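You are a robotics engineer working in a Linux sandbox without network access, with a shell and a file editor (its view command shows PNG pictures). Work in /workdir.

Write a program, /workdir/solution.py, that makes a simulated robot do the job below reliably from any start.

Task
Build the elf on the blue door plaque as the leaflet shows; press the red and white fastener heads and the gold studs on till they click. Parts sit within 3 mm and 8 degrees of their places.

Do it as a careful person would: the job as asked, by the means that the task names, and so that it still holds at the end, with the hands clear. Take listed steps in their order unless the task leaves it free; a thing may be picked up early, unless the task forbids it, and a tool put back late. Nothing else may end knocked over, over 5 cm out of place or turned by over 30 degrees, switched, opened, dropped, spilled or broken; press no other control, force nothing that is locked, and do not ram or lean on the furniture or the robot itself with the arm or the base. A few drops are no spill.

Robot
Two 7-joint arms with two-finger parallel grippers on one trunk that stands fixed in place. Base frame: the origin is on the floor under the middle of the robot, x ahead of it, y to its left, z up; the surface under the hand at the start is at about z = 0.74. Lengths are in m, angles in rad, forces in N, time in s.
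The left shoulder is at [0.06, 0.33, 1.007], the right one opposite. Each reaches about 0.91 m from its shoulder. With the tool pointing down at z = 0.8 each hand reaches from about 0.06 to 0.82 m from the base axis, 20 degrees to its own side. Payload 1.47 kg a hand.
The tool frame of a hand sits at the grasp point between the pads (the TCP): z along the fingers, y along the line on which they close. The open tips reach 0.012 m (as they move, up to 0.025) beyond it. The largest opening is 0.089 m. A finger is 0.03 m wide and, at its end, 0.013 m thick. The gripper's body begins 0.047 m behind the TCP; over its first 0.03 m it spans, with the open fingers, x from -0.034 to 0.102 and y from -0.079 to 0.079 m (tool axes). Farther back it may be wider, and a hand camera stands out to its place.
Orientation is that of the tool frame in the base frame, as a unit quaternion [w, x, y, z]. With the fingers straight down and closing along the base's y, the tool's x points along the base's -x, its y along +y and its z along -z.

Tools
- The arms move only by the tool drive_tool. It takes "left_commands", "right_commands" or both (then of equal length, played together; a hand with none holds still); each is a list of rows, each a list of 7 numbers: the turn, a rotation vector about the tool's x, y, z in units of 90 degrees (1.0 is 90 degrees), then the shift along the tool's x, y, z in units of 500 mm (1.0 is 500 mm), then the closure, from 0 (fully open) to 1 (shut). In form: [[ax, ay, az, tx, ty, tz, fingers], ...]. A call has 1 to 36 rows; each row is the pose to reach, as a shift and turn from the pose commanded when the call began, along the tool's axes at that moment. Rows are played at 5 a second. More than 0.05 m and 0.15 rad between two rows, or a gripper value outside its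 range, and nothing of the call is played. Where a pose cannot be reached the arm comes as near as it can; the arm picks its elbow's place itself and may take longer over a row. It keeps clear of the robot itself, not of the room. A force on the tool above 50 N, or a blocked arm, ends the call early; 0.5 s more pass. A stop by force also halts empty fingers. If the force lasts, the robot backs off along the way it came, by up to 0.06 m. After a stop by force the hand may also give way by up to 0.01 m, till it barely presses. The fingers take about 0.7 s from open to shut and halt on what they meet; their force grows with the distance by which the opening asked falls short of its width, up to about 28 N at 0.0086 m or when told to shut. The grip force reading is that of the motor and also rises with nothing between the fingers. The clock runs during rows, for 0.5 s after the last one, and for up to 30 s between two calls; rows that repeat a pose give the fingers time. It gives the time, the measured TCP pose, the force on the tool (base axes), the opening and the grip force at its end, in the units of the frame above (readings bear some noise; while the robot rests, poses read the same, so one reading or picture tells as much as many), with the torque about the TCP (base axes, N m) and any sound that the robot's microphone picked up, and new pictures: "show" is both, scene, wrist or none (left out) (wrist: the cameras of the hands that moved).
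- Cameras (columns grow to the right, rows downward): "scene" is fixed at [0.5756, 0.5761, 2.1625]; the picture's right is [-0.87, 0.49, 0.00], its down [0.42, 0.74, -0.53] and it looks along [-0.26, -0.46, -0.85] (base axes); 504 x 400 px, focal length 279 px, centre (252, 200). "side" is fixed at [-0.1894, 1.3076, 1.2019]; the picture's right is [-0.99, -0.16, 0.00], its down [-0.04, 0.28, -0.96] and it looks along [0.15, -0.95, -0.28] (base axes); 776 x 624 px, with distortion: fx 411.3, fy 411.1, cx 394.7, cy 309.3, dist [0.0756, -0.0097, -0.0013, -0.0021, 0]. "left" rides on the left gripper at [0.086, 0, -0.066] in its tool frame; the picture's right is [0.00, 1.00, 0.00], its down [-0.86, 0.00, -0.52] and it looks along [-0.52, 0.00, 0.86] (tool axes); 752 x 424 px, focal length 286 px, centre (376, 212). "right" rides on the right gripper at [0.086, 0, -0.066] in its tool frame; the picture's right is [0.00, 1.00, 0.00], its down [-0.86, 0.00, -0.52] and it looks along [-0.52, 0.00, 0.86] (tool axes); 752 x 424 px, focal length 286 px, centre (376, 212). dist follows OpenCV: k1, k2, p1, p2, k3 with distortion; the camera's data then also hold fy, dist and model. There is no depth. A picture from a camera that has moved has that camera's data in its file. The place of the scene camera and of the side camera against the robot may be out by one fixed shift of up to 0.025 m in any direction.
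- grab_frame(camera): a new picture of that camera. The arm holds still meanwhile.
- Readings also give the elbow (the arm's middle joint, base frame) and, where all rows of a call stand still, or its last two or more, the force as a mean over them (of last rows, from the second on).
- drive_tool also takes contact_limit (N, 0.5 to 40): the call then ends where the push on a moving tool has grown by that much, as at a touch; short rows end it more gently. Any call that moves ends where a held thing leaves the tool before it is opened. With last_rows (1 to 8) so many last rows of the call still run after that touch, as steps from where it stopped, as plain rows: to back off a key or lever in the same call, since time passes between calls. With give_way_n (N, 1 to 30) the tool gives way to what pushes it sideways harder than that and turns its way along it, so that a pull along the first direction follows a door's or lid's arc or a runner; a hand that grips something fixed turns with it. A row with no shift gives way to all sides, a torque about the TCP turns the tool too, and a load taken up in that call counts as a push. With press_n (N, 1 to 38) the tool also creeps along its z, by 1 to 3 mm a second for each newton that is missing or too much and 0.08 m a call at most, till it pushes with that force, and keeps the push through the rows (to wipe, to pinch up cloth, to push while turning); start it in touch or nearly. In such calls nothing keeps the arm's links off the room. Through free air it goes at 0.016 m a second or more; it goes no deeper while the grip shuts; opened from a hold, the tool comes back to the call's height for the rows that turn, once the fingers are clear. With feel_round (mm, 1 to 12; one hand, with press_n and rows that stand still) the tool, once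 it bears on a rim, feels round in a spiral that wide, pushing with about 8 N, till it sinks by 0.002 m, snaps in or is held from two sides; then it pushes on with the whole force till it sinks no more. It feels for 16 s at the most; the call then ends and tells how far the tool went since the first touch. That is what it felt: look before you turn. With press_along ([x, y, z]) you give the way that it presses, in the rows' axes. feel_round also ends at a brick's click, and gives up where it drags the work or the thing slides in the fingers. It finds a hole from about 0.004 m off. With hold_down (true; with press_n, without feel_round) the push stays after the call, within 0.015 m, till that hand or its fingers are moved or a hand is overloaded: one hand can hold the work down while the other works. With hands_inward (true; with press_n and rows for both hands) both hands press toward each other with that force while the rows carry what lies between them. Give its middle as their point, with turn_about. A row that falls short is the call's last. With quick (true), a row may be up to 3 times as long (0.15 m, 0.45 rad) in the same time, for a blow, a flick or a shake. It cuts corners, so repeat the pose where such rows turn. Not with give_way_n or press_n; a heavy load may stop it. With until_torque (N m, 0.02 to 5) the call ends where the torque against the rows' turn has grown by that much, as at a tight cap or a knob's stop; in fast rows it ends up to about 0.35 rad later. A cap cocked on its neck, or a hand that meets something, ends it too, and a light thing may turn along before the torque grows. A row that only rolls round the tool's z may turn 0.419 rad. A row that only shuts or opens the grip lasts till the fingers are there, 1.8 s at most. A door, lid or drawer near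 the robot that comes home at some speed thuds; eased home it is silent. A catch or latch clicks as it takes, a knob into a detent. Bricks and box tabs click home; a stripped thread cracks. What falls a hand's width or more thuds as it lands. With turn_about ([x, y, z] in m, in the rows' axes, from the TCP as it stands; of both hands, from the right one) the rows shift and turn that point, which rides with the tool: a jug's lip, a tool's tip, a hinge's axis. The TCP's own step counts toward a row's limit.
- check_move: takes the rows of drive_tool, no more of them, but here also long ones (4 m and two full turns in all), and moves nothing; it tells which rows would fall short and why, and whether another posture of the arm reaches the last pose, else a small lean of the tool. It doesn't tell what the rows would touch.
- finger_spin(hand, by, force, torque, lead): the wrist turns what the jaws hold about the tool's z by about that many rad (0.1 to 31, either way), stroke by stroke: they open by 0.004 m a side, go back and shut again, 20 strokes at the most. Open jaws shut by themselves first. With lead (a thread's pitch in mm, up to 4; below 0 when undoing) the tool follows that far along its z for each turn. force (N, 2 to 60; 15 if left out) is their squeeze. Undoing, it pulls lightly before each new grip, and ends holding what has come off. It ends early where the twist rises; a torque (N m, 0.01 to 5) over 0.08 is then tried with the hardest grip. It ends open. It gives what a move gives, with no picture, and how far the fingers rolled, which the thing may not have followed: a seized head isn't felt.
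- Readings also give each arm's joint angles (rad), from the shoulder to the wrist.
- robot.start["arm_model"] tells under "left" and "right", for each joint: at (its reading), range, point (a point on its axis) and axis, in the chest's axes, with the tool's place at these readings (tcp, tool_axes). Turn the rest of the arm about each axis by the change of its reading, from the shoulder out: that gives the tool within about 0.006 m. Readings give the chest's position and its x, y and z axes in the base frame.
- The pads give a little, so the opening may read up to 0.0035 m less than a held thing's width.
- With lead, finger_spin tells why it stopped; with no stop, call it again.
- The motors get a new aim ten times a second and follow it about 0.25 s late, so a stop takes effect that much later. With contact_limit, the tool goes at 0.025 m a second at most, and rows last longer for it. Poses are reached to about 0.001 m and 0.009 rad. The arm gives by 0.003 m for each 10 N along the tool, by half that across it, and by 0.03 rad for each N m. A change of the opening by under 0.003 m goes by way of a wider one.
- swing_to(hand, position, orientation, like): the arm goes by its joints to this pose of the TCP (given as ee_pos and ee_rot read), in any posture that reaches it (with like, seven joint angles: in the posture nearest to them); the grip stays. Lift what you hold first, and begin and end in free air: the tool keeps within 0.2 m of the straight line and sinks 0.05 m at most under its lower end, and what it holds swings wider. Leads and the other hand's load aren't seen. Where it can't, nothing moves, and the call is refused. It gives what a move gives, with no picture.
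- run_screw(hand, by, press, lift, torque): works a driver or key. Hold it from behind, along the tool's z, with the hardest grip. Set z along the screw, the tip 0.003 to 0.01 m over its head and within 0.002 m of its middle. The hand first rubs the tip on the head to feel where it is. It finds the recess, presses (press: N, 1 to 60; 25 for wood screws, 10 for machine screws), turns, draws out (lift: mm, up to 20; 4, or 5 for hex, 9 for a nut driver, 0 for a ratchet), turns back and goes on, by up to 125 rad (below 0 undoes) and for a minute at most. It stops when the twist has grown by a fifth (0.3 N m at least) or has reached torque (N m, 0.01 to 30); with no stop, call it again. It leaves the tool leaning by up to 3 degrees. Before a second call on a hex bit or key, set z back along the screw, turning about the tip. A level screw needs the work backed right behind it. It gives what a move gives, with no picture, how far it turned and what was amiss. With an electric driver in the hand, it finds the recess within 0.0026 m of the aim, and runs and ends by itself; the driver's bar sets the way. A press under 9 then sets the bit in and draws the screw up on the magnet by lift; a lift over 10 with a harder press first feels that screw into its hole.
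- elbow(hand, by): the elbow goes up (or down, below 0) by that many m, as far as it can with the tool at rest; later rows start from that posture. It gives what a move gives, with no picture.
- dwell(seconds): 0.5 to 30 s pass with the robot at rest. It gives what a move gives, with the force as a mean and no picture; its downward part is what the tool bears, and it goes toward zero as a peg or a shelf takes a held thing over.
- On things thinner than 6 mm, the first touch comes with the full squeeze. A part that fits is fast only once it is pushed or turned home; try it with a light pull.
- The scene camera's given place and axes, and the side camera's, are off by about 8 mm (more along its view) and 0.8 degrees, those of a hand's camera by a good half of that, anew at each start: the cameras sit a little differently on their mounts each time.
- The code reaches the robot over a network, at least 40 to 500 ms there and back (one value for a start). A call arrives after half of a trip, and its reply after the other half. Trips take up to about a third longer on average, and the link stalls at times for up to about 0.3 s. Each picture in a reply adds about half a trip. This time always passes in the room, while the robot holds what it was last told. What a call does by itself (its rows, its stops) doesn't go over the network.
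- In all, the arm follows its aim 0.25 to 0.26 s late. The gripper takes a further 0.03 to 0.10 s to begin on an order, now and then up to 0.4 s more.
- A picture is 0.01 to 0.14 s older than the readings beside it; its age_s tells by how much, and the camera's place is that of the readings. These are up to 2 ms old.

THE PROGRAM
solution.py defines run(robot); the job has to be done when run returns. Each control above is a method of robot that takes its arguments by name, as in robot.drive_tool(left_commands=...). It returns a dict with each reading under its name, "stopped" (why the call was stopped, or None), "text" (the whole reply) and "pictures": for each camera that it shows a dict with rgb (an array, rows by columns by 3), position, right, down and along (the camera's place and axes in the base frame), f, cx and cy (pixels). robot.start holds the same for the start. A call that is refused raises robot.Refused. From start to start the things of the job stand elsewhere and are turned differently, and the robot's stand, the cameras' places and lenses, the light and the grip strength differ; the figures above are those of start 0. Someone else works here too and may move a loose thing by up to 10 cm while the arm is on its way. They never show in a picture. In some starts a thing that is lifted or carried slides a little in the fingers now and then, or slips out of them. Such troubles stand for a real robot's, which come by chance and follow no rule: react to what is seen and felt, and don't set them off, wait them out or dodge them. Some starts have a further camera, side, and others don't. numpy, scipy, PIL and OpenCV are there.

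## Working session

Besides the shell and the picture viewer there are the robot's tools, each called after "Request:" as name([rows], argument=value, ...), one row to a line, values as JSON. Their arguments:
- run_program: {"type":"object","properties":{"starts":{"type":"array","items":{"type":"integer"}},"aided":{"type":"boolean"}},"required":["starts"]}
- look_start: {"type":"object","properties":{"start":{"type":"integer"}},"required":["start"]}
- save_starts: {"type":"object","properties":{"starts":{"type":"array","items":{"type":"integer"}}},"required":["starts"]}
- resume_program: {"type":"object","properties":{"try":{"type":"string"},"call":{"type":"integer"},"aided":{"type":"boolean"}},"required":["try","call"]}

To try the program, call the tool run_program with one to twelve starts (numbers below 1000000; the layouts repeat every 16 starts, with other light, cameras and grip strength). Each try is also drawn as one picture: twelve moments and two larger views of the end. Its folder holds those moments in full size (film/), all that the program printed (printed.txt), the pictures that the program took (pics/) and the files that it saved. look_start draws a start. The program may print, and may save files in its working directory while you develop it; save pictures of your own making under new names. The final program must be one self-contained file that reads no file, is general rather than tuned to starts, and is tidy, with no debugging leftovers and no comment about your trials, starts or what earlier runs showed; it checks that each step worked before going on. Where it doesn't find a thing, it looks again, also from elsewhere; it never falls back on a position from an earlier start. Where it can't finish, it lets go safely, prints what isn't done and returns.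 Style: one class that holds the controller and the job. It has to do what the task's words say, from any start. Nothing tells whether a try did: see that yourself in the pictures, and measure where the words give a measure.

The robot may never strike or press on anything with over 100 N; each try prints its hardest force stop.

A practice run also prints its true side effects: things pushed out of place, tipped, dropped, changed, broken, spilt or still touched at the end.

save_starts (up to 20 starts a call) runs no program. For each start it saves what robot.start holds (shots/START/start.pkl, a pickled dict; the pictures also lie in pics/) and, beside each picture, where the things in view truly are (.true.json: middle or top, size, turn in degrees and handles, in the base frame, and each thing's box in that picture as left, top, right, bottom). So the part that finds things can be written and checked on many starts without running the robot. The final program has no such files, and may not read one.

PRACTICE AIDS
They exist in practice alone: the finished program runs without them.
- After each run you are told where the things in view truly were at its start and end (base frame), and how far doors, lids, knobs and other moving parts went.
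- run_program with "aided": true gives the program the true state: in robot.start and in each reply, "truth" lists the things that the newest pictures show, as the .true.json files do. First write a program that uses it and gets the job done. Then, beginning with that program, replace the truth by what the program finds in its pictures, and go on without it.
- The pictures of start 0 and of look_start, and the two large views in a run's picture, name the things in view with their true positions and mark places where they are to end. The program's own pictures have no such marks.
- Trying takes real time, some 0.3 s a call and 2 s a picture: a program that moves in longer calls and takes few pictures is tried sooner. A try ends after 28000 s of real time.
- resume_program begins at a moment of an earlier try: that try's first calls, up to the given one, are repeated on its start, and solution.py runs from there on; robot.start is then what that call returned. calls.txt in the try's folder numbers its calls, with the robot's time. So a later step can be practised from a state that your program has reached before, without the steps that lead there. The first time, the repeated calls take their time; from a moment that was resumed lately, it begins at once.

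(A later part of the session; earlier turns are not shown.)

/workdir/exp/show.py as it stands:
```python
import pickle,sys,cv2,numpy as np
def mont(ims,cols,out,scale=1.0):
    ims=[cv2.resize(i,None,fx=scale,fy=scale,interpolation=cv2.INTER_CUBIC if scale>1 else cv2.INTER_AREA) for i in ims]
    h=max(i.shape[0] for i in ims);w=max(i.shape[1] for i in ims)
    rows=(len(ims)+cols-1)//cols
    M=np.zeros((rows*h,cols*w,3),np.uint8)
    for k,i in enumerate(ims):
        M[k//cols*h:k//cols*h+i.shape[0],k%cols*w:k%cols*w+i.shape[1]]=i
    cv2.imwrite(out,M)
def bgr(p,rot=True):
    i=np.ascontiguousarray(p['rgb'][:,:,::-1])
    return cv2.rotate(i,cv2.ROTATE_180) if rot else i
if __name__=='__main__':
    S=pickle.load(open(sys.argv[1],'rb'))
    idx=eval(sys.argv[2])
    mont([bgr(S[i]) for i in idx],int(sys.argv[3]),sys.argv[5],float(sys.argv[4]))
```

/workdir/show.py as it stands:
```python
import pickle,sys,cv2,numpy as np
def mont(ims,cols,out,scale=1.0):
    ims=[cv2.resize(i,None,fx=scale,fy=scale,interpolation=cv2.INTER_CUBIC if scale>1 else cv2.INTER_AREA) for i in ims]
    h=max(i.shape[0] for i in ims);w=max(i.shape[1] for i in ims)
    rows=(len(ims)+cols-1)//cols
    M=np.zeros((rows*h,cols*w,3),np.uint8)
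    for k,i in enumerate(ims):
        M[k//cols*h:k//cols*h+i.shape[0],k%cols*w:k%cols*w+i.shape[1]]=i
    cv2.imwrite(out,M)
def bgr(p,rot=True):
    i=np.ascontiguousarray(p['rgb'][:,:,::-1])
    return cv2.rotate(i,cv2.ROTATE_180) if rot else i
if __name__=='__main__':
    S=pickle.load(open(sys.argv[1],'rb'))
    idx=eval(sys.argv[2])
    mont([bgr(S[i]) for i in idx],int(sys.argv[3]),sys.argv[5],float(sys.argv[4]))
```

```bash
cd /workdir; cat src/40_controller.py; cat src/50_run.py
```

```text
# ---------------------------------------------------------------- the robot and its job

class ElfBuilder:
    """Drives both arms and builds the elf. A step that goes wrong raises RuntimeError and is then tried anew."""

    def __init__(self, robot):
        self.robot = robot
        self.reply = robot.start
        self.opening = {hand: FULL_OPENING for hand in SIDE}
        self.mount = {hand: np.eye(4) for hand in SIDE}
        self.shift = {hand: np.zeros(3) for hand in SIDE}
        self.gain = {hand: np.ones(3, np.float32) for hand in SIDE}
        self.parked = set()
        self.plaque = self.leaflet = self.grid = self.ground = None
        self.steps = make_steps()
        self.loose = []
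        self.load = None
        self.failures = []
        self.last_place = None
        self.searches = 0

    # ------------------------------------------------------------ moving

    def tool(self, hand):
        """The tool's measured pose, in the frame that both arms agree on."""
        w, x, y, z = self.reply[hand + "_ee_rot"]
        return pose(Rotation.from_quat((x, y, z, w)).as_matrix(), self.reply[hand + "_ee_pos"] + self.shift[hand])

    def width(self, hand):
        return self.reply[hand + "_gripper_width"]

    def force(self, hand):
        return np.array(self.reply[hand + "_force"])

    def drive(self, hand, poses, opening=None, **options):
        """Play these poses as rows. Tells whether the arm went all the way."""
        if opening is not None:
            self.opening[hand] = opening
        closure = float(np.clip(1 - self.opening[hand] / FULL_OPENING, 0, 1))
        start = self.tool(hand)
        for first in range(0, len(poses), 20):
            batch = poses[first:first + 20]
            rows = [row_for(start, target, closure) for target in batch]
            self.reply = self.robot.drive_tool(**{hand + "_commands": rows}, **options)
            if self.reply["stopped"] or "out of reach" in self.reply["text"]:
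                return False
            start = batch[-1]
        return True

    def move(self, hand, *targets, opening=None, step=0.045, rest=1, **options):
        poses = path(hand, (self.tool(hand),) + targets, step)
        return self.drive(hand, poses + poses[-1:] * rest, opening, **options)

    def ease(self, hand, *targets, step, **options):
        """A short move under force control, which also lands closer to its aim than a plain one."""
        return self.move(hand, *targets, step=step, **{"give_way_n": 15, **options})

    def set_opening(self, hand, opening):
        self.drive(hand, [self.tool(hand)] * 2, opening)

    def joints(self, hand):
        return np.array(self.reply[hand + "_joint angles"])

    def at_ease(self, hand):
        return ((EASY_JOINTS[0] < self.joints(hand)) & (self.joints(hand) < EASY_JOINTS[1])).all()

    def swing(self, hand, tool):
        """Swing to this pose in the posture with the elbow up, from which no joint's end is near; False if it can't."""
        arm, joints = arm_shape(hand, tool), self.joints(hand)
        like = np.array([-SIDE[hand] * arm.bearing, 0.2, 0, joints[3], 0, abs(arm.bend), SIDE[hand] * arm.twist])
        x, y, z, w = Rotation.from_matrix(tool[:3, :3]).as_quat()
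        try:
            self.reply = self.robot.swing_to(hand=hand, position=(tool[:3, 3] - self.shift[hand]).tolist(),
                                             orientation=[w, x, y, z], like=like.tolist())
        except self.robot.Refused:
            return False
        return True

    def raise_elbow(self, hand):
        """Change to the posture with the elbow up, in place if that can be done, or else at the parking place."""
        tool = self.tool(hand)
        self.move(hand, raised(tool, max(SWING_Z - tool[2, 3], 0)))
        if not self.swing(hand, self.tool(hand)):
            # A flipped wrist swings back in little room only while the tool points outward.
            pointing = parking(hand, 25 * DEG)
            self.head_for(hand, pointing)
            self.swing(hand, pointing @ pose(None, (0.07, 0, 0.07)))

    def rise(self, hand):
        """Go straight up till the hand and its load are clear of all that lies on the table."""
        tool = self.tool(hand)
        clear = clear_of_table(tool, self.load_of(hand))
        if clear[2, 3] - tool[2, 3] > 2 * MM:
            self.move(hand, clear, step=0.015, rest=0)

    def head_for(self, hand, target, opening=None):
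        """Set off through free air for a pose. Tells whether the arm got there."""
        self.check_load(hand)
        poses = route(hand, self.tool(hand), target, self.load_of(hand), self.leaflet)
        arrived = self.drive(hand, poses + poses[-1:] * 2, opening)
        self.check_load(hand)
        if self.reply["stopped"]:
            raise RuntimeError(f"the {hand} arm was stopped on its way")
        return arrived

    def travel(self, hand, target, opening=None):
        """Go through free air to a pose, or to just above it if it is too low to be reached that way."""
        self.parked.discard(hand)
        self.rise(hand)
        for attempt in range(4):
            if self.head_for(hand, target, opening) and (attempt or self.at_ease(hand)):
                return
            self.raise_elbow(hand)
        raise RuntimeError(f"the {hand} arm doesn't get to its place")

    def park(self, hand):
        if hand not in self.parked:
            self.travel(hand, parking(hand))
            self.parked.add(hand)

    # ------------------------------------------------------------ looking

    def view_from(self, hand, picture):
        axes = Rotation.from_matrix(np.stack([picture[name] for name in ("right", "down", "along")], 1)).as_matrix()
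        given = pose(axes, picture["position"] + self.shift[hand])
        view = Record(hand=hand, rgb=picture["rgb"] * self.gain[hand], f=picture["f"], given=given,
                      centre=np.array([picture["cx"], picture["cy"]]) - 0.5, camera=given @ self.mount[hand],
                      tool=self.tool(hand), opening=self.width(hand))
        view.free = free_mask(view)
        return view

    def look(self, hand):
        return self.view_from(hand, self.robot.grab_frame(camera=hand)["pictures"][hand])

    def look_from(self, hand, tool):
        self.park(OTHER[hand])
        self.travel(hand, tool, FULL_OPENING)
        return self.look(hand)

    def look_at(self, hand, target, distance, turn=0.0, tilt=CAMERA_SLANT):
        return self.look_from(hand, camera_pose(hand, target, distance, turn, tilt))

    def look_closely(self, hand, target, distance, turn=0.0):
        """Two pictures of a spot, from left and right of it."""
        tool = camera_pose(hand, target, distance, turn, 18 * DEG, 6 * DEG)
        return [self.look_from(hand, moved(tool, side * 0.05 * tool[:3, 1])) for side in (-1, 1)]

    def find_plaque(self, views=()):
        """The plaque's pose, from these pictures or else from new ones."""
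        fresh = (self.look_at(hand, np.array([x, y, PLAQUE_Z]), 0.32) for x, y in PLAQUE_SEARCH for hand in SIDE)
        for view in chain(views, fresh):
            seen = plaque_from_flakes(view)
            if seen:
                return flat_pose(*seen.pose[:2, 3], PLAQUE_Z, yaw_of(seen.pose))
        raise RuntimeError("the plaque isn't to be seen")

    def track_plaque(self, views):
        """Follow the plaque if these pictures show that it has been shifted."""
        for view in views:
            if seen := plaque_from_flakes(view, self.plaque) or plaque_from_flakes(view):
                corners = box((0, 0), PLAQUE_HALF)
                found = flat_pose(*seen.pose[:2, 3], PLAQUE_Z, yaw_of(seen.pose))
                if abs(apply(found, corners) - apply(self.plaque, corners)).max() > 4 * MM:
                    self.plaque = found
                return

    def calibrate(self, hand):
        """Find on the plaque how the hand's camera sits on its mount and renders colours, and the arm's offset."""
        views = [self.look_at(hand, self.plaque[:3, 3], distance, turn, tilt * DEG) for distance, turn, tilt in (
            (0.3, 0, 31), (0.25, -1.3, 10), (0.22, 0, 0), (0.25, 1.3, 10), (0.22, 0, 42))]
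        plaque, scatter = self.plaque, np.inf
        for slack in (30 * MM, 6 * MM):
            sightings = [(view, seen) for view in views if (seen := plaque_from_flakes(view, plaque, slack))]
            if len(sightings) < 4:
                break
            self.mount[hand], plaque, scatter = fit_mount(sightings)
            for view in views:
                view.camera = view.given @ self.mount[hand]
        if scatter > 0.6:
            raise RuntimeError(f"the {hand} camera's pictures of the plaque don't agree")
        if not self.shift[OTHER[hand]].any():
            self.plaque = flat_pose(*plaque[:2, 3], PLAQUE_Z, yaw_of(plaque))
        shift = self.plaque[:3, 3] - plaque[:3, 3]
        spots = apply(plaque, circle((0, -0.005), 0.012, 8))
        gain = np.float32(PLAQUE_BLUE / np.median([sample(view.rgb, project(view, spots)) for view in views], (0, 1)))
        self.shift[hand] += shift
        self.gain[hand] *= gain
        for view in views:
            view.rgb, view.camera = view.rgb * gain, moved(view.camera, shift)
        return views


def run(robot):
    ElfBuilder(robot).build()
```

```bash
cd /workdir; cat src/45_job.py; cat exp/dbg.py; cat exp/e_drop.py
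```

```text
    # ------------------------------------------------------------ keeping track of the things

    def open_seats(self):
        return [seat for seat in chain(*self.steps) if not seat.done]

    def seated(self):
        return [Record(shape=seat.shape, pose=self.plaque @ seat.pose) for seat in chain(*self.steps) if seat.done]

    def relief(self, without=None):
        things = self.seated() + [thing for thing in self.loose if thing is not without]
        return make_relief(self.grid, self.ground, self.plaque, self.leaflet, things)

    def survey(self):
        """Set up both hands' cameras and map the table."""
        views = [self.view_from(hand, self.robot.start["pictures"][hand]) for hand in SIDE]
        for hand in SIDE:
            self.raise_elbow(hand)
        self.plaque, views = self.find_plaque(views), []
        for hand in SIDE:
            views += self.calibrate(hand)
            views += [self.look_at(hand, self.plaque[:3, 3] + (x, SIDE[hand] * y, 0), 0.28) for x, y in SURVEY_SPOTS]
        self.last_place = self.plaque[:3, 3]
        self.leaflet = find_leaflet(views, self.plaque)
        self.grid = ground_grid(self.last_place + (0.09, 0, 0), (0.42, 0.72), MM)
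        self.ground = np.full(self.grid.shape, TABLE_Z, np.float32)
        for board in find_boards(views, self.plaque):
            fill(self.ground, cells(self.grid, board), BOARD_Z)
        self.update(views, self.last_place + (0.03, 0, 0), TABLE_HALF)
        return True

    def update(self, views, middle, half):
        """Take what these pictures show for all that lies loose in a stretch of the table."""
        def within(thing):
            place = place_of(thing)
            return (abs(place - middle)[:2] < half).all() and any(sees(view, place) for view in views)

        seated, others = self.seated(), [thing for thing in self.loose if thing.shape.flat and not within(thing)]
        parts = [fit for thing in self.loose if thing.shape.flat and within(thing) and (fit := confirm(views, thing))]
        wanted = [seat.shape for seat in self.open_seats() if seat.shape.flat]
        for part in parts:
            wanted = without_one(wanted, part.shape)
        parts += find_parts(views, wanted, middle, half, seated + others + parts)
        caps = find_caps(views, middle, half + 0.012, others + parts, seated, self.plaque, self.leaflet)
        self.loose = [thing for thing in self.loose if not within(thing)
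                      and (thing.shape.flat or all(distance(thing, cap) > 0.011 for cap in caps))] + parts + caps
        patch = ground_grid(self.grid.xy[cell_index(self.grid, middle)], half, MM)
        foam, shown = find_foam(views, patch, seated + others + parts + caps)
        index = cell_index(self.grid, patch.xy[shown])
        self.ground[index] = np.where(self.ground[index] > TABLE_Z + MM, np.where(foam[shown], FOAM_Z, BOARD_Z), TABLE_Z)

    def misses(self, thing):
        """How often the fingers have failed to take a thing where it lies."""
        return sum(np.linalg.norm(failure.place - place_of(thing)) < 0.012 for failure in self.failures)

    def candidates(self, seats):
        """The loose things that could go on these seats; of each shape only the surest, as many as are needed."""
        things = sorted((thing for thing in self.loose if self.misses(thing) < 4),
                        key=lambda thing: 0.15 * self.misses(thing) - thing.score)
        return [thing for number, thing in enumerate(things)
                if count_of(thing.shape, things[:number]) < count_of(thing.shape, seats)]

    def look_round(self, place, turn=0.0):
        views = self.look_closely(nearer_hand(place), place, 0.24, turn)
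        self.track_plaque(views)
        self.update(views, place, 0.13)

    def search(self, seats):
        """Look over the table, each time from other sides, till something for these seats turns up."""
        turn = (0.0, 0.8, -0.8)[self.searches % 3]
        self.searches += 1
        spots = [self.plaque[:3, 3] + (x, y, 0) for x in (-0.11, 0.11) for y in (-0.42, -0.21, 0, 0.21, 0.42)]
        for spot in [self.last_place] + sorted(spots, key=lambda spot: np.linalg.norm(spot - self.last_place)):
            self.look_round(spot, turn)
            if self.candidates(seats):
                return
        self.failures.clear()
        raise RuntimeError(f"no {seats[0].shape.name} is to be seen")

    def inspect(self, hand, thing):
        """Look closely at a loose thing and at what lies round it."""
        self.last_place = place_of(thing)
        views = self.look_closely(hand, self.last_place, 0.21 if thing.shape.flat and thing.shape.knob else 0.16,
                                  (0, 0.9, -0.9, 1.6)[self.misses(thing) % 4])
        self.update(views, self.last_place, 0.1)
        near = [other for other in self.loose if other.shape is thing.shape and distance(other, thing) < 0.02]
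        nearest = min(near, key=lambda other: distance(other, thing), default=thing)
        found = confirm(views, nearest, self.relief(nearest))
        self.loose = [other for other in self.loose if other is not nearest]
        if not found:
            raise RuntimeError(f"the {thing.shape.name} isn't where it was")
        found.views, found.score = views, max(found.score, nearest.score)
        self.loose = [other for other in self.loose if distance(other, found) > 8 * MM] + [found]
        return found

    # ------------------------------------------------------------ handling one thing

    def load_of(self, hand):
        return self.load if self.load and self.load.hand == hand else None

    def check_load(self, hand):
        load = self.load_of(hand)
        if load and self.width(hand) < 0.5 * load.width:
            self.load, self.last_place = None, np.r_[self.tool(hand)[:2, 3], PLAQUE_Z]
            raise RuntimeError(f"the {load.shape.name} slipped out of the fingers")

    def tool_for(self, at):
        """The tool's pose that brings the load to this pose."""
        return at @ inv(self.load.pose)

    def reach_down(self, hand, thing, move):
        """Bring the open fingers down on both sides of a thing. Gives the thing's pose and the way back up."""
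        self.park(OTHER[hand])
        self.travel(hand, raised(move.source @ move.grip, 0.055), move.width + 2 * FINGER_GAP)
        source = last_check(self.look(hand), thing, move.source)
        if source is None:
            raise RuntimeError(f"the {thing.shape.name} has moved")
        target = source @ move.grip
        up = unit((0, 0, 1) - target[:3, 1] * target[2, 1])
        if self.ease(hand, moved(target, 0.012 * up), step=0.01, contact_limit=4, rest=0):
            self.ease(hand, target, step=2.5 * MM, contact_limit=3)
        if self.tool(hand)[2, 3] - target[2, 3] > min(move.overlap - 1.8 * MM, 2.5 * MM):
            raise RuntimeError(f"the fingers don't get down beside the {thing.shape.name}")
        return source, up

    def pick_up(self, thing, move):
        hand, shape = move.hand, thing.shape
        self.failures.append(Record(place=place_of(thing), tool=move.source @ move.grip))
        source, up = self.reach_down(hand, thing, move)
        widths = ((move.width - 3.5 * MM, move.width + 3.5 * MM) if shape.flat
                  else (move.width - 1.4 * MM, 2 * CAP_RADIUS + 1.4 * MM))
        # A light squeeze comes first, so that fingers which miss the thing's sides don't wedge themselves over it.
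        for opening in (move.width - (5 if shape.flat else 3) * MM, 0):
            self.set_opening(hand, opening)
            if not widths[0] < self.width(hand) < widths[1]:
                self.set_opening(hand, max(self.width(hand), move.width) + 2 * FINGER_GAP)
                raise RuntimeError(f"the fingers have no proper hold of the {shape.name}")
        held = inv(self.tool(hand)) @ source
        held[1, 3] = inv(move.grip)[1, 3]
        self.load = Record(hand=hand, shape=shape, pose=held, width=self.width(hand), source=source)
        if not self.move(hand, moved(self.tool(hand), 0.012 * up), step=4 * MM, rest=0, contact_limit=10):
            self.check_load(hand)
            self.let_go()
            raise RuntimeError(f"the {shape.name} doesn't come up")
        self.loose = [other for other in self.loose if other is not thing]
        self.rise(hand)
        self.check_load(hand)
        self.failures.pop()

    def let_go(self):
        hand, self.load = self.load.hand, None
        self.set_opening(hand, self.width(hand) + 2 * FINGER_GAP)
        self.rise(hand)

    def lower(self, at):
        """Bring the load to this pose, or till it touches down."""
        hand = self.load.hand
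        self.travel(hand, self.tool_for(at))
        if self.ease(hand, self.tool_for(raised(at, 8 * MM)), step=0.01, contact_limit=4, rest=0):
            self.ease(hand, self.tool_for(at), step=2.5 * MM, contact_limit=3)
        self.check_load(hand)

    def lay_down(self, at):
        """Lay the load down loose; gives it as a loose thing."""
        self.lower(at)
        self.loose.append(Record(shape=self.load.shape, pose=self.tool(self.load.hand) @ self.load.pose, score=1.0))
        self.let_go()
        return self.loose[-1]

    def topple(self, at):
        """Stand a face-down part on its edge, let it fall over, and look where it has come to lie."""
        self.lower(at)
        hand, self.load, self.last_place = self.load.hand, None, np.r_[at[:2, 3], PLAQUE_Z]
        self.set_opening(hand, FULL_OPENING)
        self.move(hand, raised(self.tool(hand), 0.06), step=0.015)
        self.look_round(self.last_place)

    def line_up(self, place, offset):
        """Hold the load just over its pegs, as one picture shows it and the plaque. Gives the pose it has to reach."""
        hand = self.load.hand
        self.travel(hand, self.tool_for(self.plaque @ place.aim))
        view = self.look(hand)
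        self.track_plaque([view])
        self.load.pose = inv(view.tool) @ measure_load(view, self.load)
        aim = moved(refine_plaque(view, self.plaque) @ place.aim, unit(view.tool[:3, :2].T * (1, 1, 0)).T @ offset)
        over = self.tool_for(raised(aim, place.seat.slide + 2 * MM))
        self.ease(hand, clear_of_table(over, self.load), over, step=5 * MM, contact_limit=6)
        return aim

    def height_over(self, aim):
        self.check_load(self.load.hand)
        return (self.tool(self.load.hand) @ self.load.pose)[2, 3] - aim[2, 3]

    def slide_down(self, aim, place):
        """Push a flat part down its pegs; where it catches on their tips, the next push gives way more softly."""
        hand = self.load.hand
        arrived = self.ease(hand, self.tool_for(raised(aim, place.lift)), step=2 * MM, contact_limit=6, give_way_n=2)
        for _ in range(2):
            if not arrived and (left := self.height_over(aim) - place.lift) > 1.5 * MM:
                arrived = self.ease(hand, raised(self.tool(hand), -left), step=MM, contact_limit=6, give_way_n=1)
        return self.height_over(aim) < min(place.seat.slide - 3 * MM, 6.3 * MM)

    def press_on(self, aim):
        hand = self.load.hand
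        for limit in (6, 12):
            deeper = raised(self.tool(hand), -self.height_over(aim) - limit * ARM_GIVE - MM)
            self.ease(hand, deeper, step=MM, contact_limit=limit, give_way_n=1)
            if "snap" in self.reply["text"]:
                return True
            if self.height_over(aim) > CAP_SOCKET - 2 * MM:
                break
        return False

    def put_on(self, place):
        """Bring the load down the pegs of its seat; a cap is pressed on till it clicks."""
        seat, load = place.seat, self.load
        for offset in np.array(OFFSETS) * MM:
            aim = self.line_up(place, offset)
            if self.slide_down(aim, place) if seat.shape.flat else self.press_on(aim):
                seat.done, filled = True, Record(shape=seat.shape, pose=aim)
                self.loose = [thing for thing in self.loose if not covers(filled, place_of(thing))]
                return self.let_go()
            # The load has come down on a peg's tip, and that tells how high it sits in the hand.
            error = self.height_over(aim) - (seat.slide - 0.4 * MM)
            if 0.6 * MM < abs(error) < 4 * MM:
                load.pose = inv(self.tool(load.hand)) @ raised(self.tool(load.hand) @ load.pose, -error)
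        raise RuntimeError(f"the {seat.name} doesn't go on")

    def plan(self, thing, seats, most=3):
        relief, own = self.relief(thing), [seat for seat in seats if seat.shape is thing.shape]
        goals = toppling_places(relief, thing.shape) if thing.shape.face_down else seat_places(self.plaque, own)
        return plan_move(relief, thing, goals, self.failures, most)

    def fit_one(self, seats):
        """Bring the thing that is easiest to take onto one of these seats, with regrips where they are needed."""
        if not self.candidates(seats):
            self.search(seats)
        # What has fallen onto the plaque comes first, since it may be in the others' way.
        move, thing = min(((self.plan(thing, seats, 0), thing) for thing in self.candidates(seats)),
                          key=lambda option: min(option[0].cost, 9) + 3 * self.misses(option[1])
                          - 10 * on_plaque(self.plaque, place_of(option[1])))
        hand = move.hand if move.cost < np.inf else nearer_hand(place_of(thing))
        for _ in range(6):
            thing = self.inspect(hand, thing)
            move = self.plan(thing, seats)
            if move.cost == np.inf:
                self.failures.append(Record(place=place_of(thing), tool=np.eye(4)))
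                raise RuntimeError(f"there is no way to take the {thing.shape.name} to its seat")
            self.pick_up(thing, move)
            if move.place.seat:
                return self.put_on(move.place)
            if thing.shape.face_down and slope_of(move.place.pose) > np.pi / 2:
                return self.topple(move.place.pose)
            thing, hand = self.lay_down(move.place.pose), move.hand
        raise RuntimeError(f"the {thing.shape.name} doesn't come to lie as it should")

    def put_aside(self):
        """Lay the load on a free place or, if the arm doesn't get to one, on what is right under it."""
        load, relief = self.load, self.relief()
        places = [place for rest in rests_for(relief, load.shape, False) for place in rest.down]
        costs, which = hold_costs(relief, bundle([(inv(load.pose), load.width, 0, 0)]), places)
        side = list(SIDE).index(load.hand)
        try:
            self.lay_down(places[which[side, 0]].pose if costs[side, 0] < np.inf else load.source)
        finally:
            if self.load:
                tool = self.tool(load.hand)
                self.last_place = np.r_[tool[:2, 3], PLAQUE_Z]
                self.ease(load.hand, raised(tool, TABLE_Z - tool[2, 3]), step=5 * MM, contact_limit=3)
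                self.let_go()

    def recover(self):
        """After trouble: lay down what is still held, or else get clear and look at the place anew."""
        if self.load:
            self.put_aside()
        else:
            for hand in SIDE:
                self.rise(hand)
            self.look_round(self.last_place)

    # ------------------------------------------------------------ the job

    def check_seats(self, seats):
        """See whether the flat parts sit on these seats; those that don't, seen from two sides, count as open again."""
        doubted = [seat for seat in seats if seat.shape.flat]
        for turn in (0.0, 0.7):
            if not doubted:
                return
            middle = apply(self.plaque, np.mean([apply(seat.pose, seat.shape.middle) for seat in doubted], 0))
            views = self.look_closely(nearer_hand(middle), middle, 0.23, turn)
            self.track_plaque(views)
            plaque = refine_plaque(views[0], self.plaque)
            doubted = [seat for seat in doubted if not sits(views, seat.shape, plaque @ seat.pose)]
        for seat in doubted:
            print(f"The {seat.name} doesn't sit as it should.")
            seat.done = False
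            self.loose.append(Record(shape=seat.shape, pose=plaque @ seat.pose, score=1.0))
        self.update(views, middle, 0.16)

    def advance(self, seats):
        """Fill one more of the seats of a step. Tells whether all are filled and have been found to be."""
        if not all(seat.done for seat in seats):
            self.fit_one([seat for seat in seats if not seat.done])
        if all(seat.done for seat in seats):
            self.check_seats(seats)
        return all(seat.done for seat in seats)

    def clear_hands(self):
        if self.load:
            self.put_aside()
        for hand in SIDE:
            self.park(hand)
        return True

    def persist(self, task, tries, *arguments):
        """Repeat a task till it tells of success, and recover from trouble in between. Tells whether it succeeded."""
        troubled = False
        for _ in range(tries):
            try:
                if troubled and self.grid:
                    self.recover()
                troubled = False
                if task(*arguments):
                    return True
            except (RuntimeError, self.robot.Refused) as trouble:
                print(f"Trouble: {trouble}.")
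                troubled = True
        return False

    def build(self):
        if self.persist(self.survey, 3):
            for seats in self.steps:
                if not self.persist(self.advance, 2 * len(seats) + 16, seats):
                    break
        if not self.persist(self.clear_hands, 3):
            print("The hands aren't clear.")
        missing = [seat.name for seat in self.open_seats()]
        print(f"Not done: {', '.join(missing)}." if missing else "The elf is built.")
import pickle, time, traceback
np.set_printoptions(precision=1,suppress=True,linewidth=200)
K6=np.array([1e3,1e3,1e3,57.3,57.3,57.3])
def extra(r): return [l for l in r['text'].split('\n') if l and not l.startswith(('t:','left_','right_','chest','truth','right joints','left joints','stops so far'))]
B=[None]
LOG=open('log.txt','w'); _print=print
def log(*a): _print('[%d|%.0f]'%(len(B[0].shots),B[0].reply['t']),*a,flush=True,file=LOG)
def print(*a): log('>>>',*a); str(a[0]).startswith('Trouble') or _print(str(a[0])[:80])
def light(t): return Record(name=t.shape.name,pose=t.pose,score=t.score)
def wrapf(name,after):
    f=globals()[name]
    def g(*a,**k):
        r=f(*a,**k); after(r,*a,**k); return r
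    globals()[name]=g
def note(**k): B[0].notes.append(dict(n=len(B[0].shots),**k))
def d6(a,b): return as_six(inv(a)@b)*K6
def _lc(r,view,thing,at):
    now=refit([view],thing.shape,at,4*MM,.3*MM,.01,.1); note(what='last',name=thing.shape.name,pose=at,fit=r)
    log(' last %.2f'%now.score,(now.pose-at)[:3,3]*1e3,None if r is None else (r-at)[:3,3]*1e3)
wrapf('last_check',_lc)
def _ml(r,view,load):
    e=view.tool@load.pose; note(what='load',name=load.shape.name,pose=e,fit=r); m=(*load.shape.middle,0,1); log(' load %.2f'%refit([view],load.shape,r,1e-5,1e-5,1e-4,1e-4).score,(inv(view.tool)@(r-e)@m)[:3]*1e3,d6(e,r)[3:])
wrapf('measure_load',_ml)
wrapf('refine_plaque',lambda r,v,g: log(' plaque',None if r is g else d6(g,r)[[0,1,2,5]]))
def _sits(r,views,shape,seat):
    f=refit(views,shape,seat,4*MM,4*MM,.1,.1); note(what='sits',name=shape.name,pose=seat,fit=f.pose); log(' sits',shape.name,bool(r),'%.2f'%f.score,d6(seat,f.pose))
wrapf('sits',_sits)
def _lo(f,views,thing,relief): note(what='cap',name=thing.shape.name,pose=thing.pose,fit=f.pose); log(' cap',thing.shape.kind,'%.2f'%f.score,place_of(f)*1e3,'%.0f'%(slope_of(f.pose)/DEG),[cap_colour(cap_tones(v,place_of(f))) for v in views])
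wrapf('locate_cap',_lo)
class X(ElfBuilder):
    def __init__(s,r): super().__init__(r); s.shots=[]; s.notes=[]; s.tag=''; B[0]=s
    def look(s,h):
        r=s.robot.grab_frame(camera=h); v=s.view_from(h,r['pictures'][h]); w=Record(**vars(v)); w.tag=s.tag; w.gain=s.gain[h].copy(); w.shift=s.shift[h].copy(); w.rgb=None; w.free=None; w.truth=r.get('truth'); w.t=s.reply['t']; s.shots.append(w); return v
    def save(s): pickle.dump(s.shots,open('shots.pkl','wb')); pickle.dump(dict(mount=s.mount,shift=s.shift,gain=s.gain,plaque=s.plaque,leaflet=s.leaflet,notes=s.notes,ground=None if s.ground is None else np.uint8(np.round((s.ground-TABLE_Z)*1e3)),corner=s.grid and s.grid.corner),open('state.pkl','wb'))
    def say(s,h,tag='',T=None):
        e='' if T is None else 'err %s'%((s.tool(h)[:3,3]-T[:3,3])*1e3)
        log(tag,e,'w %.1f'%(s.width(h)*1e3),(s.reply['stopped'] or '')[:(17 if 'contact' in (s.reply['stopped'] or '') else 200)],[l[:150] for l in extra(s.reply) if l!=s.reply['stopped']][:3] or '')
    def drive(s,h,poses,opening=None,**o):
        r=super().drive(h,poses,opening,**o)
        if not r or extra(s.reply) or 'give_way_n' in o and o['give_way_n']<10: s.say(h,'  drive %s'%list(o.values()),poses[-1])
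        return r
    def head_for(s,h,T,o=None):
        j=s.joints(h); a=s.tool(h); r=super().head_for(h,T,o); k=s.joints(h)
        if j[5]*k[5]<0: log('FLIP',h,j,k,a[:3,3]*1e3,tool_angles(a)/DEG,T[:3,3]*1e3,tool_angles(T)/DEG)
        return r
    def swing(s,h,T): j=s.joints(h); r=super().swing(h,T); log('SWING',h,j,s.joints(h) if r else 'REFUSED',s.tool(h)[:3,3]*1e3); return r
    def survey(s):
        super().survey(); log('survey',as_six(s.plaque)*K6,' '.join('%s%.2f'%(t.shape.name[:3],t.score) for t in s.loose)); note(what='survey',loose=[light(t) for t in s.loose]); return True
    def inspect(s,h,t):
        s.tag='inspect'; r=super().inspect(h,t)
        if t.shape.flat: log('inspect',t.shape.name,'%.2f'%r.score,place_of(r)*1e3,'slope %.0f'%(slope_of(r.pose)/DEG)); note(what='part',name=t.shape.name,pose=t.pose,fit=r.pose)
        return r
    def plan(s,t,seats,most=3):
        t0=time.time(); m=super().plan(t,seats,most)
        if most and m.cost==np.inf: note(what='inf',thing=light(t),loose=[light(x) for x in s.loose if x is not t],seated=[x.name for x in chain(*s.steps) if x.done],plaque=s.plaque)
        if most: log('PLAN',t.shape.name,m.hand,'%.1f'%m.cost,'w %.1f ov %.1f'%(m.width*1e3,m.overlap*1e3),tool_angles(m.source@m.grip)/DEG,'->',m.place.seat.name.split(' at the ')[-1] if m.place.seat else 'rest %s %.0f'%(m.place.pose[:3,3]*1e3,slope_of(m.place.pose)/DEG),tool_angles(m.place.pose@m.grip)/DEG,'lift %.1f'%(m.place.lift*1e3) if m.place.seat and t.shape.flat else '')
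        return m
    def pick_up(s,t,m): s.tag='pick'; super().pick_up(t,m); log(' held w %.1f'%(s.width(m.hand)*1e3),(s.load.pose-inv(m.grip))[:3,3]*1e3)
    def put_on(s,p): s.tag='hover'; super().put_on(p)
    def track_plaque(s,v):
        p=s.plaque; super().track_plaque(v)
        if p is not s.plaque: log('PLAQUE MOVED',d6(p,s.plaque))
    def look_round(s,p,turn=0.): s.tag='round'; super().look_round(p,turn); log('round',p*1e3,' '.join('%s%.2f'%(t.shape.name[:3],t.score) for t in s.loose if t.shape.flat or t.score>.7)); note(what='round',loose=[light(t) for t in s.loose])
    def check_seats(s,x): s.tag='check'; super().check_seats(x)
def run(robot):
    b=X(robot)
    try: b.build()
    finally: b.save(); log('cpu %.0f'%time.process_time())
class Y(X):
    def put_on(s,P):
        sh=s.load.shape; h=s.load.hand; r=s.rng
        if P.seat.name not in s.tried and r.random()<(.6 if sh.flat else .35):
            s.tried.add(P.seat.name); a,b=s.tool(h),s.tool_for(s.plaque@P.aim)
            T=moved(b,(a-b)[:3,3]*(0 if r.random()<.45 else r.random()))
            if sh.flat and not sh.knob and r.random()<.6:
                y,t,_=tool_angles(a); Q=[pose(tool_turn(y+d,-50*DEG if t>10*DEG else 80*DEG),T[:3,3]) for d in np.arange(0,6.2,.3)]
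                Q=np.array([clear_of_table(q,s.load) for q in Q]); k=strain(h,Q)
                if k.min()<.8: T=Q[k.argmin()]
            s.travel(h,T); at=s.tool(h)@s.load.pose
            log('DROP',sh.name,at[:3,3]*1e3,'%.0f'%(slope_of(at)/DEG)); s.set_opening(h,s.width(h)+.02); s.set_opening(h,0)
            s.check_load(h)
        s.tried.add(P.seat.name); super().put_on(P)
    def survey(s):
        super().survey(); h='left' if s.rng.random()<.5 else 'right'; s.park(OTHER[h])
        p=parking(h,25*DEG); s.travel(h,p@pose(None,(.07,0,.07))); x,y,z,w=Rotation.from_matrix(p[:3,:3]).as_quat(); k=s.rng.choice([-1,1])
        try: s.reply=s.robot.swing_to(hand=h,position=p[:3,3].tolist(),orientation=[w,x,y,z],like=[-.4,.3,0,1.7,2.9*k,-.7,-2.9*k])
        except s.robot.Refused as e: log('REFUSED',e)
        log('FLIPPED?',s.joints(h)); s.park(h); log('FLIP end',s.joints(h)); return True
    def search(s,seats):
        s.vain+=1
        if s.vain>3:
            log('GIVE UP',[x.name for x in seats]); s.vain=0
            if seats[0].shape.flat: raise SystemExit
            for x in seats: x.done=True
            raise RuntimeError('skipped')
        super().search(seats)
    def let_go(s):
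        if s.tag=='hover': s.vain=0
        super().let_go()
def run(robot):
    b=Y(robot); b.tried=set(); b.vain=0; b.rng=np.random.default_rng(int(abs(robot.start['left_ee_pos'][0])*1e4))
    try: b.build()
    except SystemExit: _print('gave up')
    finally: b.save(); log('cpu %.0f'%time.process_time())
```

```bash
cd /workdir; for s in 72 75 77 79; do echo "=== $s"; grep -E "Trouble|DROP|GIVE|inf|sit as|Not done|MOVED" runs/019_start$s/log.txt | cut -c1-140 | tail -32; done
```

```text
=== 72
[25|200] DROP thigh [761.2 114.5 819.9] 65
[25|202] >>> Trouble: the thigh slipped out of the fingers.
[47|361] DROP tunic [685.5  46.7 792.1] 0
[47|364] >>> Trouble: the tunic slipped out of the fingers.
[71|516] >>> Trouble: the hand slipped out of the fingers.
[90|671] DROP red fastener head [655.9  18.2 795.2] 0
[90|674] >>> Trouble: the red fastener head slipped out of the fingers.
[95|717] DROP white fastener head [573.  -84.1 793.1] 0
[95|720] >>> Trouble: the white fastener head slipped out of the fingers.
[109|848] >>> Trouble: the white fastener head at the right elbow doesn't go on.
[138|1190] DROP red fastener head [651.7 105.1 794.2] 0
[138|1193] >>> Trouble: the red fastener head slipped out of the fingers.
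[180|1480] >>> Trouble: no red fastener head is to be seen.
[204|1564] >>> Trouble: no red fastener head is to be seen.
[228|1642] >>> Trouble: no red fastener head is to be seen.
[230|1651] GIVE UP ['red fastener head at the right hip']
[230|1651] >>> Trouble: skipped.
=== 75
[21|155] DROP thigh [482.  143.6 799.8] 0
[21|158] >>> Trouble: the thigh slipped out of the fingers.
[30|219] >>> Trouble: the fingers have no proper hold of the sleeve.
[39|300] DROP sleeve [686.4  54.  836.5] 80
[39|303] >>> Trouble: the sleeve slipped out of the fingers.
[48|381] DROP sleeve [619.6 -75.8 798.5] 0
[48|384] >>> Trouble: the sleeve slipped out of the fingers.
[59|460] DROP tunic [616.2 -63.2 793. ] 0
[59|463] >>> Trouble: the tunic slipped out of the fingers.
[83|537] >>> Trouble: no tunic is to be seen.
[107|624] >>> Trouble: no tunic is to be seen.
[120|718] DROP boot (mirrored) [490.6   9.8 793.2] 0
[120|721] >>> Trouble: the boot (mirrored) slipped out of the fingers.
[133|816] DROP hand [607.3 -96.7 799.2] 0
[133|820] >>> Trouble: the hand slipped out of the fingers.
[138|857] DROP hand (mirrored) [591.7  31.6 827.8] 65
[138|860] >>> Trouble: the hand (mirrored) slipped out of the fingers.
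[172|1007] >>> Trouble: no hand (mirrored) is to be seen.
[196|1091] >>> Trouble: no hand (mirrored) is to be seen.
[220|1171] >>> Trouble: no hand (mirrored) is to be seen.
[222|1181] GIVE UP ['left hand']
=== 77
[170|1363] PLAN red fastener head left inf w 14.0 ov 4.5 [128. -90.   0.] -> left shoulder [ 90.3   0.  180. ] 
[170|1363] >>> Trouble: there is no way to take the red fastener head to its seat.
[175|1397] >>> Trouble: the fingers have no proper hold of the red fastener head.
[179|1414] PLAN red fastener head left inf w 14.0 ov 4.5 [-105.8    0.  -180. ] -> left shoulder [ 90.3   0.  180. ] 
[179|1414] >>> Trouble: there is no way to take the red fastener head to its seat.
[184|1441] DROP red fastener head [ 709.8 -163.5  793.3] 0
[184|1443] >>> Trouble: the red fastener head slipped out of the fingers.
[192|1490] >>> Trouble: the white fastener head isn't where it was.
[196|1504] PLAN white fastener head left inf w 14.0 ov 4.5 [ 19.6 -90.    0. ] -> left knee [ 90.3   0.  180. ] 
[196|1504] >>> Trouble: there is no way to take the white fastener head to its seat.
[200|1523] PLAN white fastener head left inf w 14.0 ov 4.5 [141.9   0.  180. ] -> left knee [ 90.3   0.  180. ] 
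[200|1523] >>> Trouble: there is no way to take the white fastener head to its seat.
[204|1542] PLAN white fastener head left inf w 14.0 ov 4.5 [ 21.8 -90.    0. ] -> left knee [ 90.3   0.  180. ] 
[204|1542] >>> Trouble: there is no way to take the white fastener head to its seat.
[208|1566] PLAN red fastener head left inf w 14.0 ov 4.5 [128.2 -90.    0. ] -> left shoulder [ 90.3   0.  180. ] 
[208|1566] >>> Trouble: there is no way to take the red fastener head to its seat.
[220|1608] >>> Trouble: the white fastener head isn't where it was.
[244|1692] >>> Trouble: no red fastener head is to be seen.
[248|1711] PLAN white fastener head left inf w 14.0 ov 4.5 [ 17.7 -90.    0. ] -> left knee [ 90.3   0.  180. ] 
[248|1711] >>> Trouble: there is no way to take the white fastener head to its seat.
[253|1738] >>> Trouble: the fingers have no proper hold of the red fastener head.
[257|1755] PLAN white fastener head left inf w 14.0 ov 4.5 [ 16.4 -90.    0. ] -> left knee [ 90.3   0.  180. ] 
[257|1755] >>> Trouble: there is no way to take the white fastener head to its seat.
[261|1767] PLAN white fastener head left inf w 14.0 ov 4.5 [ 22.3 -90.    0. ] -> left knee [ 90.3   0.  180. ] 
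[261|1767] >>> Trouble: there is no way to take the white fastener head to its seat.
[266|1802] >>> Trouble: the fingers have no proper hold of the red fastener head.
[270|1817] PLAN white fastener head left inf w 14.0 ov 4.5 [ 18. -90.   0.] -> left knee [ 90.3   0.  180. ] 
[270|1817] >>> Trouble: there is no way to take the white fastener head to its seat.
[275|1845] >>> Trouble: the fingers have no proper hold of the red fastener head.
[279|1867] PLAN red fastener head left inf w 14.0 ov 4.5 [148.1 -90.    0. ] -> left shoulder [ 90.3   0.  180. ] 
[279|1867] >>> Trouble: there is no way to take the red fastener head to its seat.
[279|1873] >>> Not done: red fastener head at the left shoulder, white fastener head at the left knee, head.
=== 79
[21|156] DROP sleeve [721.8 305.7 794.4] 0
[21|159] >>> Trouble: the sleeve slipped out of the fingers.
[31|250] DROP thigh [786.7 141.9 797.2] 0
[31|253] >>> Trouble: the thigh slipped out of the fingers.
[40|325] DROP thigh [751.8 196.8 831.9] 80
[40|328] >>> Trouble: the thigh slipped out of the fingers.
[57|462] >>> Trouble: the tunic isn't where it was.
[71|580] DROP boot (mirrored) [672.8 285.8 797.7] 0
[71|583] >>> Trouble: the boot (mirrored) slipped out of the fingers.
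[80|652] DROP hand [718.6 188.5 794.3] 0
[80|655] >>> Trouble: the hand slipped out of the fingers.
[85|690] DROP hand (mirrored) [723.7  41.1 795.9] 0
[85|693] >>> Trouble: the hand (mirrored) slipped out of the fingers.
[89|709] >>> Trouble: the boot isn't where it was.
[91|715] PLAQUE MOVED [-0.7  4.   0.   0.   0.   0.5]
[93|721] >>> Trouble: the boot isn't where it was.
[97|734] >>> Trouble: the boot isn't where it was.
[101|746] >>> Trouble: the boot isn't where it was.
[109|827] DROP boot [829.8 154.4 794.9] 0
[109|830] >>> Trouble: the boot slipped out of the fingers.
[111|834] PLAQUE MOVED [ 0.5 -4.   0.   0.   0.  -0.5]
[135|958] PLAQUE MOVED [-0.4  3.8  0.   0.   0.   0.5]
[137|964] >>> Trouble: no hand is to be seen.
[139|974] PLAQUE MOVED [ 0.4 -3.9  0.   0.   0.  -0.5]
[161|1063] >>> Trouble: no hand is to be seen.
[183|1157] PLAQUE MOVED [-1.3  3.4  0.   0.   0.   0.5]
[185|1163] >>> Trouble: no hand is to be seen.
[187|1173] PLAQUE MOVED [ 1.5 -3.4  0.   0.   0.  -0.5]
[187|1173] GIVE UP ['right hand', 'left hand']
```

```bash
cd /workdir; ls runs/019_start79 runs/020_start65; cat exp/lib.py; cat exp/f1.py
```

```text
runs/019_start79:
calls.txt
film.png
log.txt
printed.txt
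shots.pkl
solution.py
state.pkl

runs/020_start65:
calls.txt
film
film.png
log.txt
pics
printed.txt
shots.pkl
solution.py
state.pkl
import glob,pickle,time
exec(''.join(open(f).read() for f in sorted(glob.glob('/workdir/src/*.py')) if int(f.split('/')[-1][:2])<40))
np.set_printoptions(precision=2,suppress=True,linewidth=200)
def oldview(p,he):
    M=np.stack([p['right'],p['down'],p['along']],1); U,_,Vt=np.linalg.svd(M)
    v=Record(rgb=p['rgb'].astype(np.float32),f=p['f'],centre=np.array([p['cx'],p['cy']])-.5,camera=pose(U@Vt,p['position'])@nudge(he),tool=pose(p['tcp'][1],p['tcp'][0]),opening=p.get('width',.089))
    v.free=free_mask(v); return v
def draw(v,fits=(),scale=1,box=None):
    im=np.clip(v.rgb[...,::-1],0,255).astype(np.uint8).copy()
    for c in cv2.findContours((v.free>.5).astype(np.uint8),cv2.RETR_LIST,cv2.CHAIN_APPROX_NONE)[0]: cv2.polylines(im,[c],True,(0,255,255))
    im=cv2.resize(im,None,fx=scale,fy=scale,interpolation=cv2.INTER_CUBIC)
    for d,T in fits:
        e=edge_offsets(v,d,T,2)
        for u,ok in zip((project(v,apply(T,d.points))+.5)*scale-.5,e.found&(abs(e.offset)<.9)): cv2.circle(im,tuple(np.int32(np.clip(u,-1e4,1e4)+.5)),max(scale//2-1,0),(255,0,0) if ok else (255,0,255),-1)
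    if box is not None:
        c=np.int32(np.clip(box[0],box[1],np.array(v.rgb.shape[1::-1])-box[1])*scale); r=box[1]*scale; im=im[c[1]-r:c[1]+r,c[0]-r:c[0]+r]
    return im
import sys; sys.path.insert(0,"/workdir/exp")
from show import mont
def load(n):
    d=sorted(glob.glob('/workdir/runs/01[012]_start%d'%n))[-1] if isinstance(n,int) else '/workdir/runs/'+n
    S=pickle.load(open(d+'/shots.pkl','rb')); mount,plaque=pickle.load(open(d+'/cal.pkl','rb'))
    for v in S: v.rgb=v.rgb.astype(np.float32); v.free=v.free.astype(np.float32); v.camera=v.given@mount[v.hand]
    try: T=pickle.load(open(d+'/truth.pkl','rb'))
    except Exception: T=None
    return S,plaque,T
K6=np.array([1e3,1e3,1e3,57.3,57.3,57.3])
def loadn(n):
    S,P,T=load(n)
    if not hasattr(S[0],'gain'):
      for h in P:
        cs=[]
        for v in S:
            if v.tag=='cal' and v.hand==h:
                u=project(v,apply(P[h],np.array([(0,0),(0,-20),(15,-10),(-15,10),(0,20),(-20,-20)])*MM)); ok=sample(v.free,u)>.9
                if ok.any(): cs.append(np.median(sample(cv2.blur(v.rgb,(3,3)),u)[ok],0))
        g=np.float32((105,122,159))/np.median(cs,0)
        for v in S:
            if v.hand==h:
                v.rgb=v.rgb*np.float32(g); d=(P['left'][:3,3]+P['right'][:3,3])/2; d[2]=PLAQUE_Z; d=d-P[h][:3,3]; v.camera=moved(v.camera,d); v.tool=moved(v.tool,d)
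      d=(P['left'][:3,3]+P['right'][:3,3])/2; P={h:flat_pose(d[0],d[1],PLAQUE_Z,yaw_of(P[h])) for h in P}
    return S,P,T
def u8(a): return np.ascontiguousarray(np.clip(a[...,::-1],0,255).astype(np.uint8))
def load2(n):
    d=sorted(glob.glob('/workdir/runs/*_start%d'%n))[-1] if isinstance(n,int) else '/workdir/runs/'+n
    S=pickle.load(open(d+'/shots.pkl','rb')); st=Record(**pickle.load(open(d+'/state.pkl','rb'))); st.dir=d
    class L:
        tags=[v.tag for v in S]; raw=S
        def __len__(s): return len(S)
        def __getitem__(s,i):
            v=Record(**vars(S[i])); h=v.hand; v.rgb=v.rgb*st.gain[h]; dl=st.shift[h]-v.shift; v.camera=moved(v.given@st.mount[h],dl); v.tool=moved(v.tool,dl); v.free=free_mask(v); return v
        def of(s,*tags): return [s[i] for i,t in enumerate(s.tags) if t in tags]
    return L(),st
def load3(name):
    d=sorted(glob.glob('/workdir/runs/*_start%d'%name))[-1] if isinstance(name,int) else '/workdir/runs/'+name
    S=pickle.load(open(d+'/shots.pkl','rb')); st=Record(**pickle.load(open(d+'/state.pkl','rb'))); st.dir=d
    F=sorted((f for f in glob.glob(d+'/pics/*.png') if '/000_' not in f),key=lambda f:int(f.split('/')[-1].split('_')[0])); assert len(F)==len(S),(len(F),len(S))
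    class L:
        tags=[v.tag for v in S]; raw=S
        def __len__(s): return len(S)
        def __getitem__(s,i):
            v=Record(**vars(S[i])); h=v.hand; v.rgb=cv2.imread(F[i])[...,::-1]*st.gain[h]; dl=st.shift[h]-v.shift; v.camera=moved(v.given@st.mount[h],dl); v.tool=moved(v.tool,dl); v.free=free_mask(v); return v
    return L(),st
SH={s.name:s for s in DRAWINGS+BACKS+list(CAPS.values())}
def world(name):
    """grid, ground, state and surveyed things of a logged run"""
    S,st=load3(name); g=np.float32(st.ground)*MM+np.float32(TABLE_Z)
    half=(np.array(g.shape[::-1])-1)/2*MM; grid=ground_grid(st.corner+half,half-1e-7,MM); assert grid.shape==g.shape
    loose=[Record(shape=SH[t.name],pose=t.pose,score=t.score) for n in st.notes if n['what']=='survey' for t in n['loose']]
    return S,st,grid,g,loose
exec(open('exp/lib.py').read())
for run in (65,74):
    S,st=load3(run); print(S.raw[20].truth[0] if run==65 else '')
    for k in sorted((k for k in st.notes if k['what']=='part'),key=lambda k:(k['name'],round(k['pose'][1,3],2))):
        vs=[S[k['n']-4],S[k['n']-2]]; sh=SH[k['name']]; o=''
        for CAMERA_DOUBT in (1e-6,.15e-3,.5e-3):
            f=fit_print(vs,sh,k['pose']); o+='| %.2f z %.1f s %4.1f '%(f.score,place_of(f)[2]*1e3,slope_of(f.pose)/DEG)
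        print(run,k['name'][:5],np.int32(place_of(f)[:2]*1e3),o,'| single',' '.join('%.1f'%(place_of(fit_print([v],sh,k['pose']))[2]*1e3) for v in vs))
```

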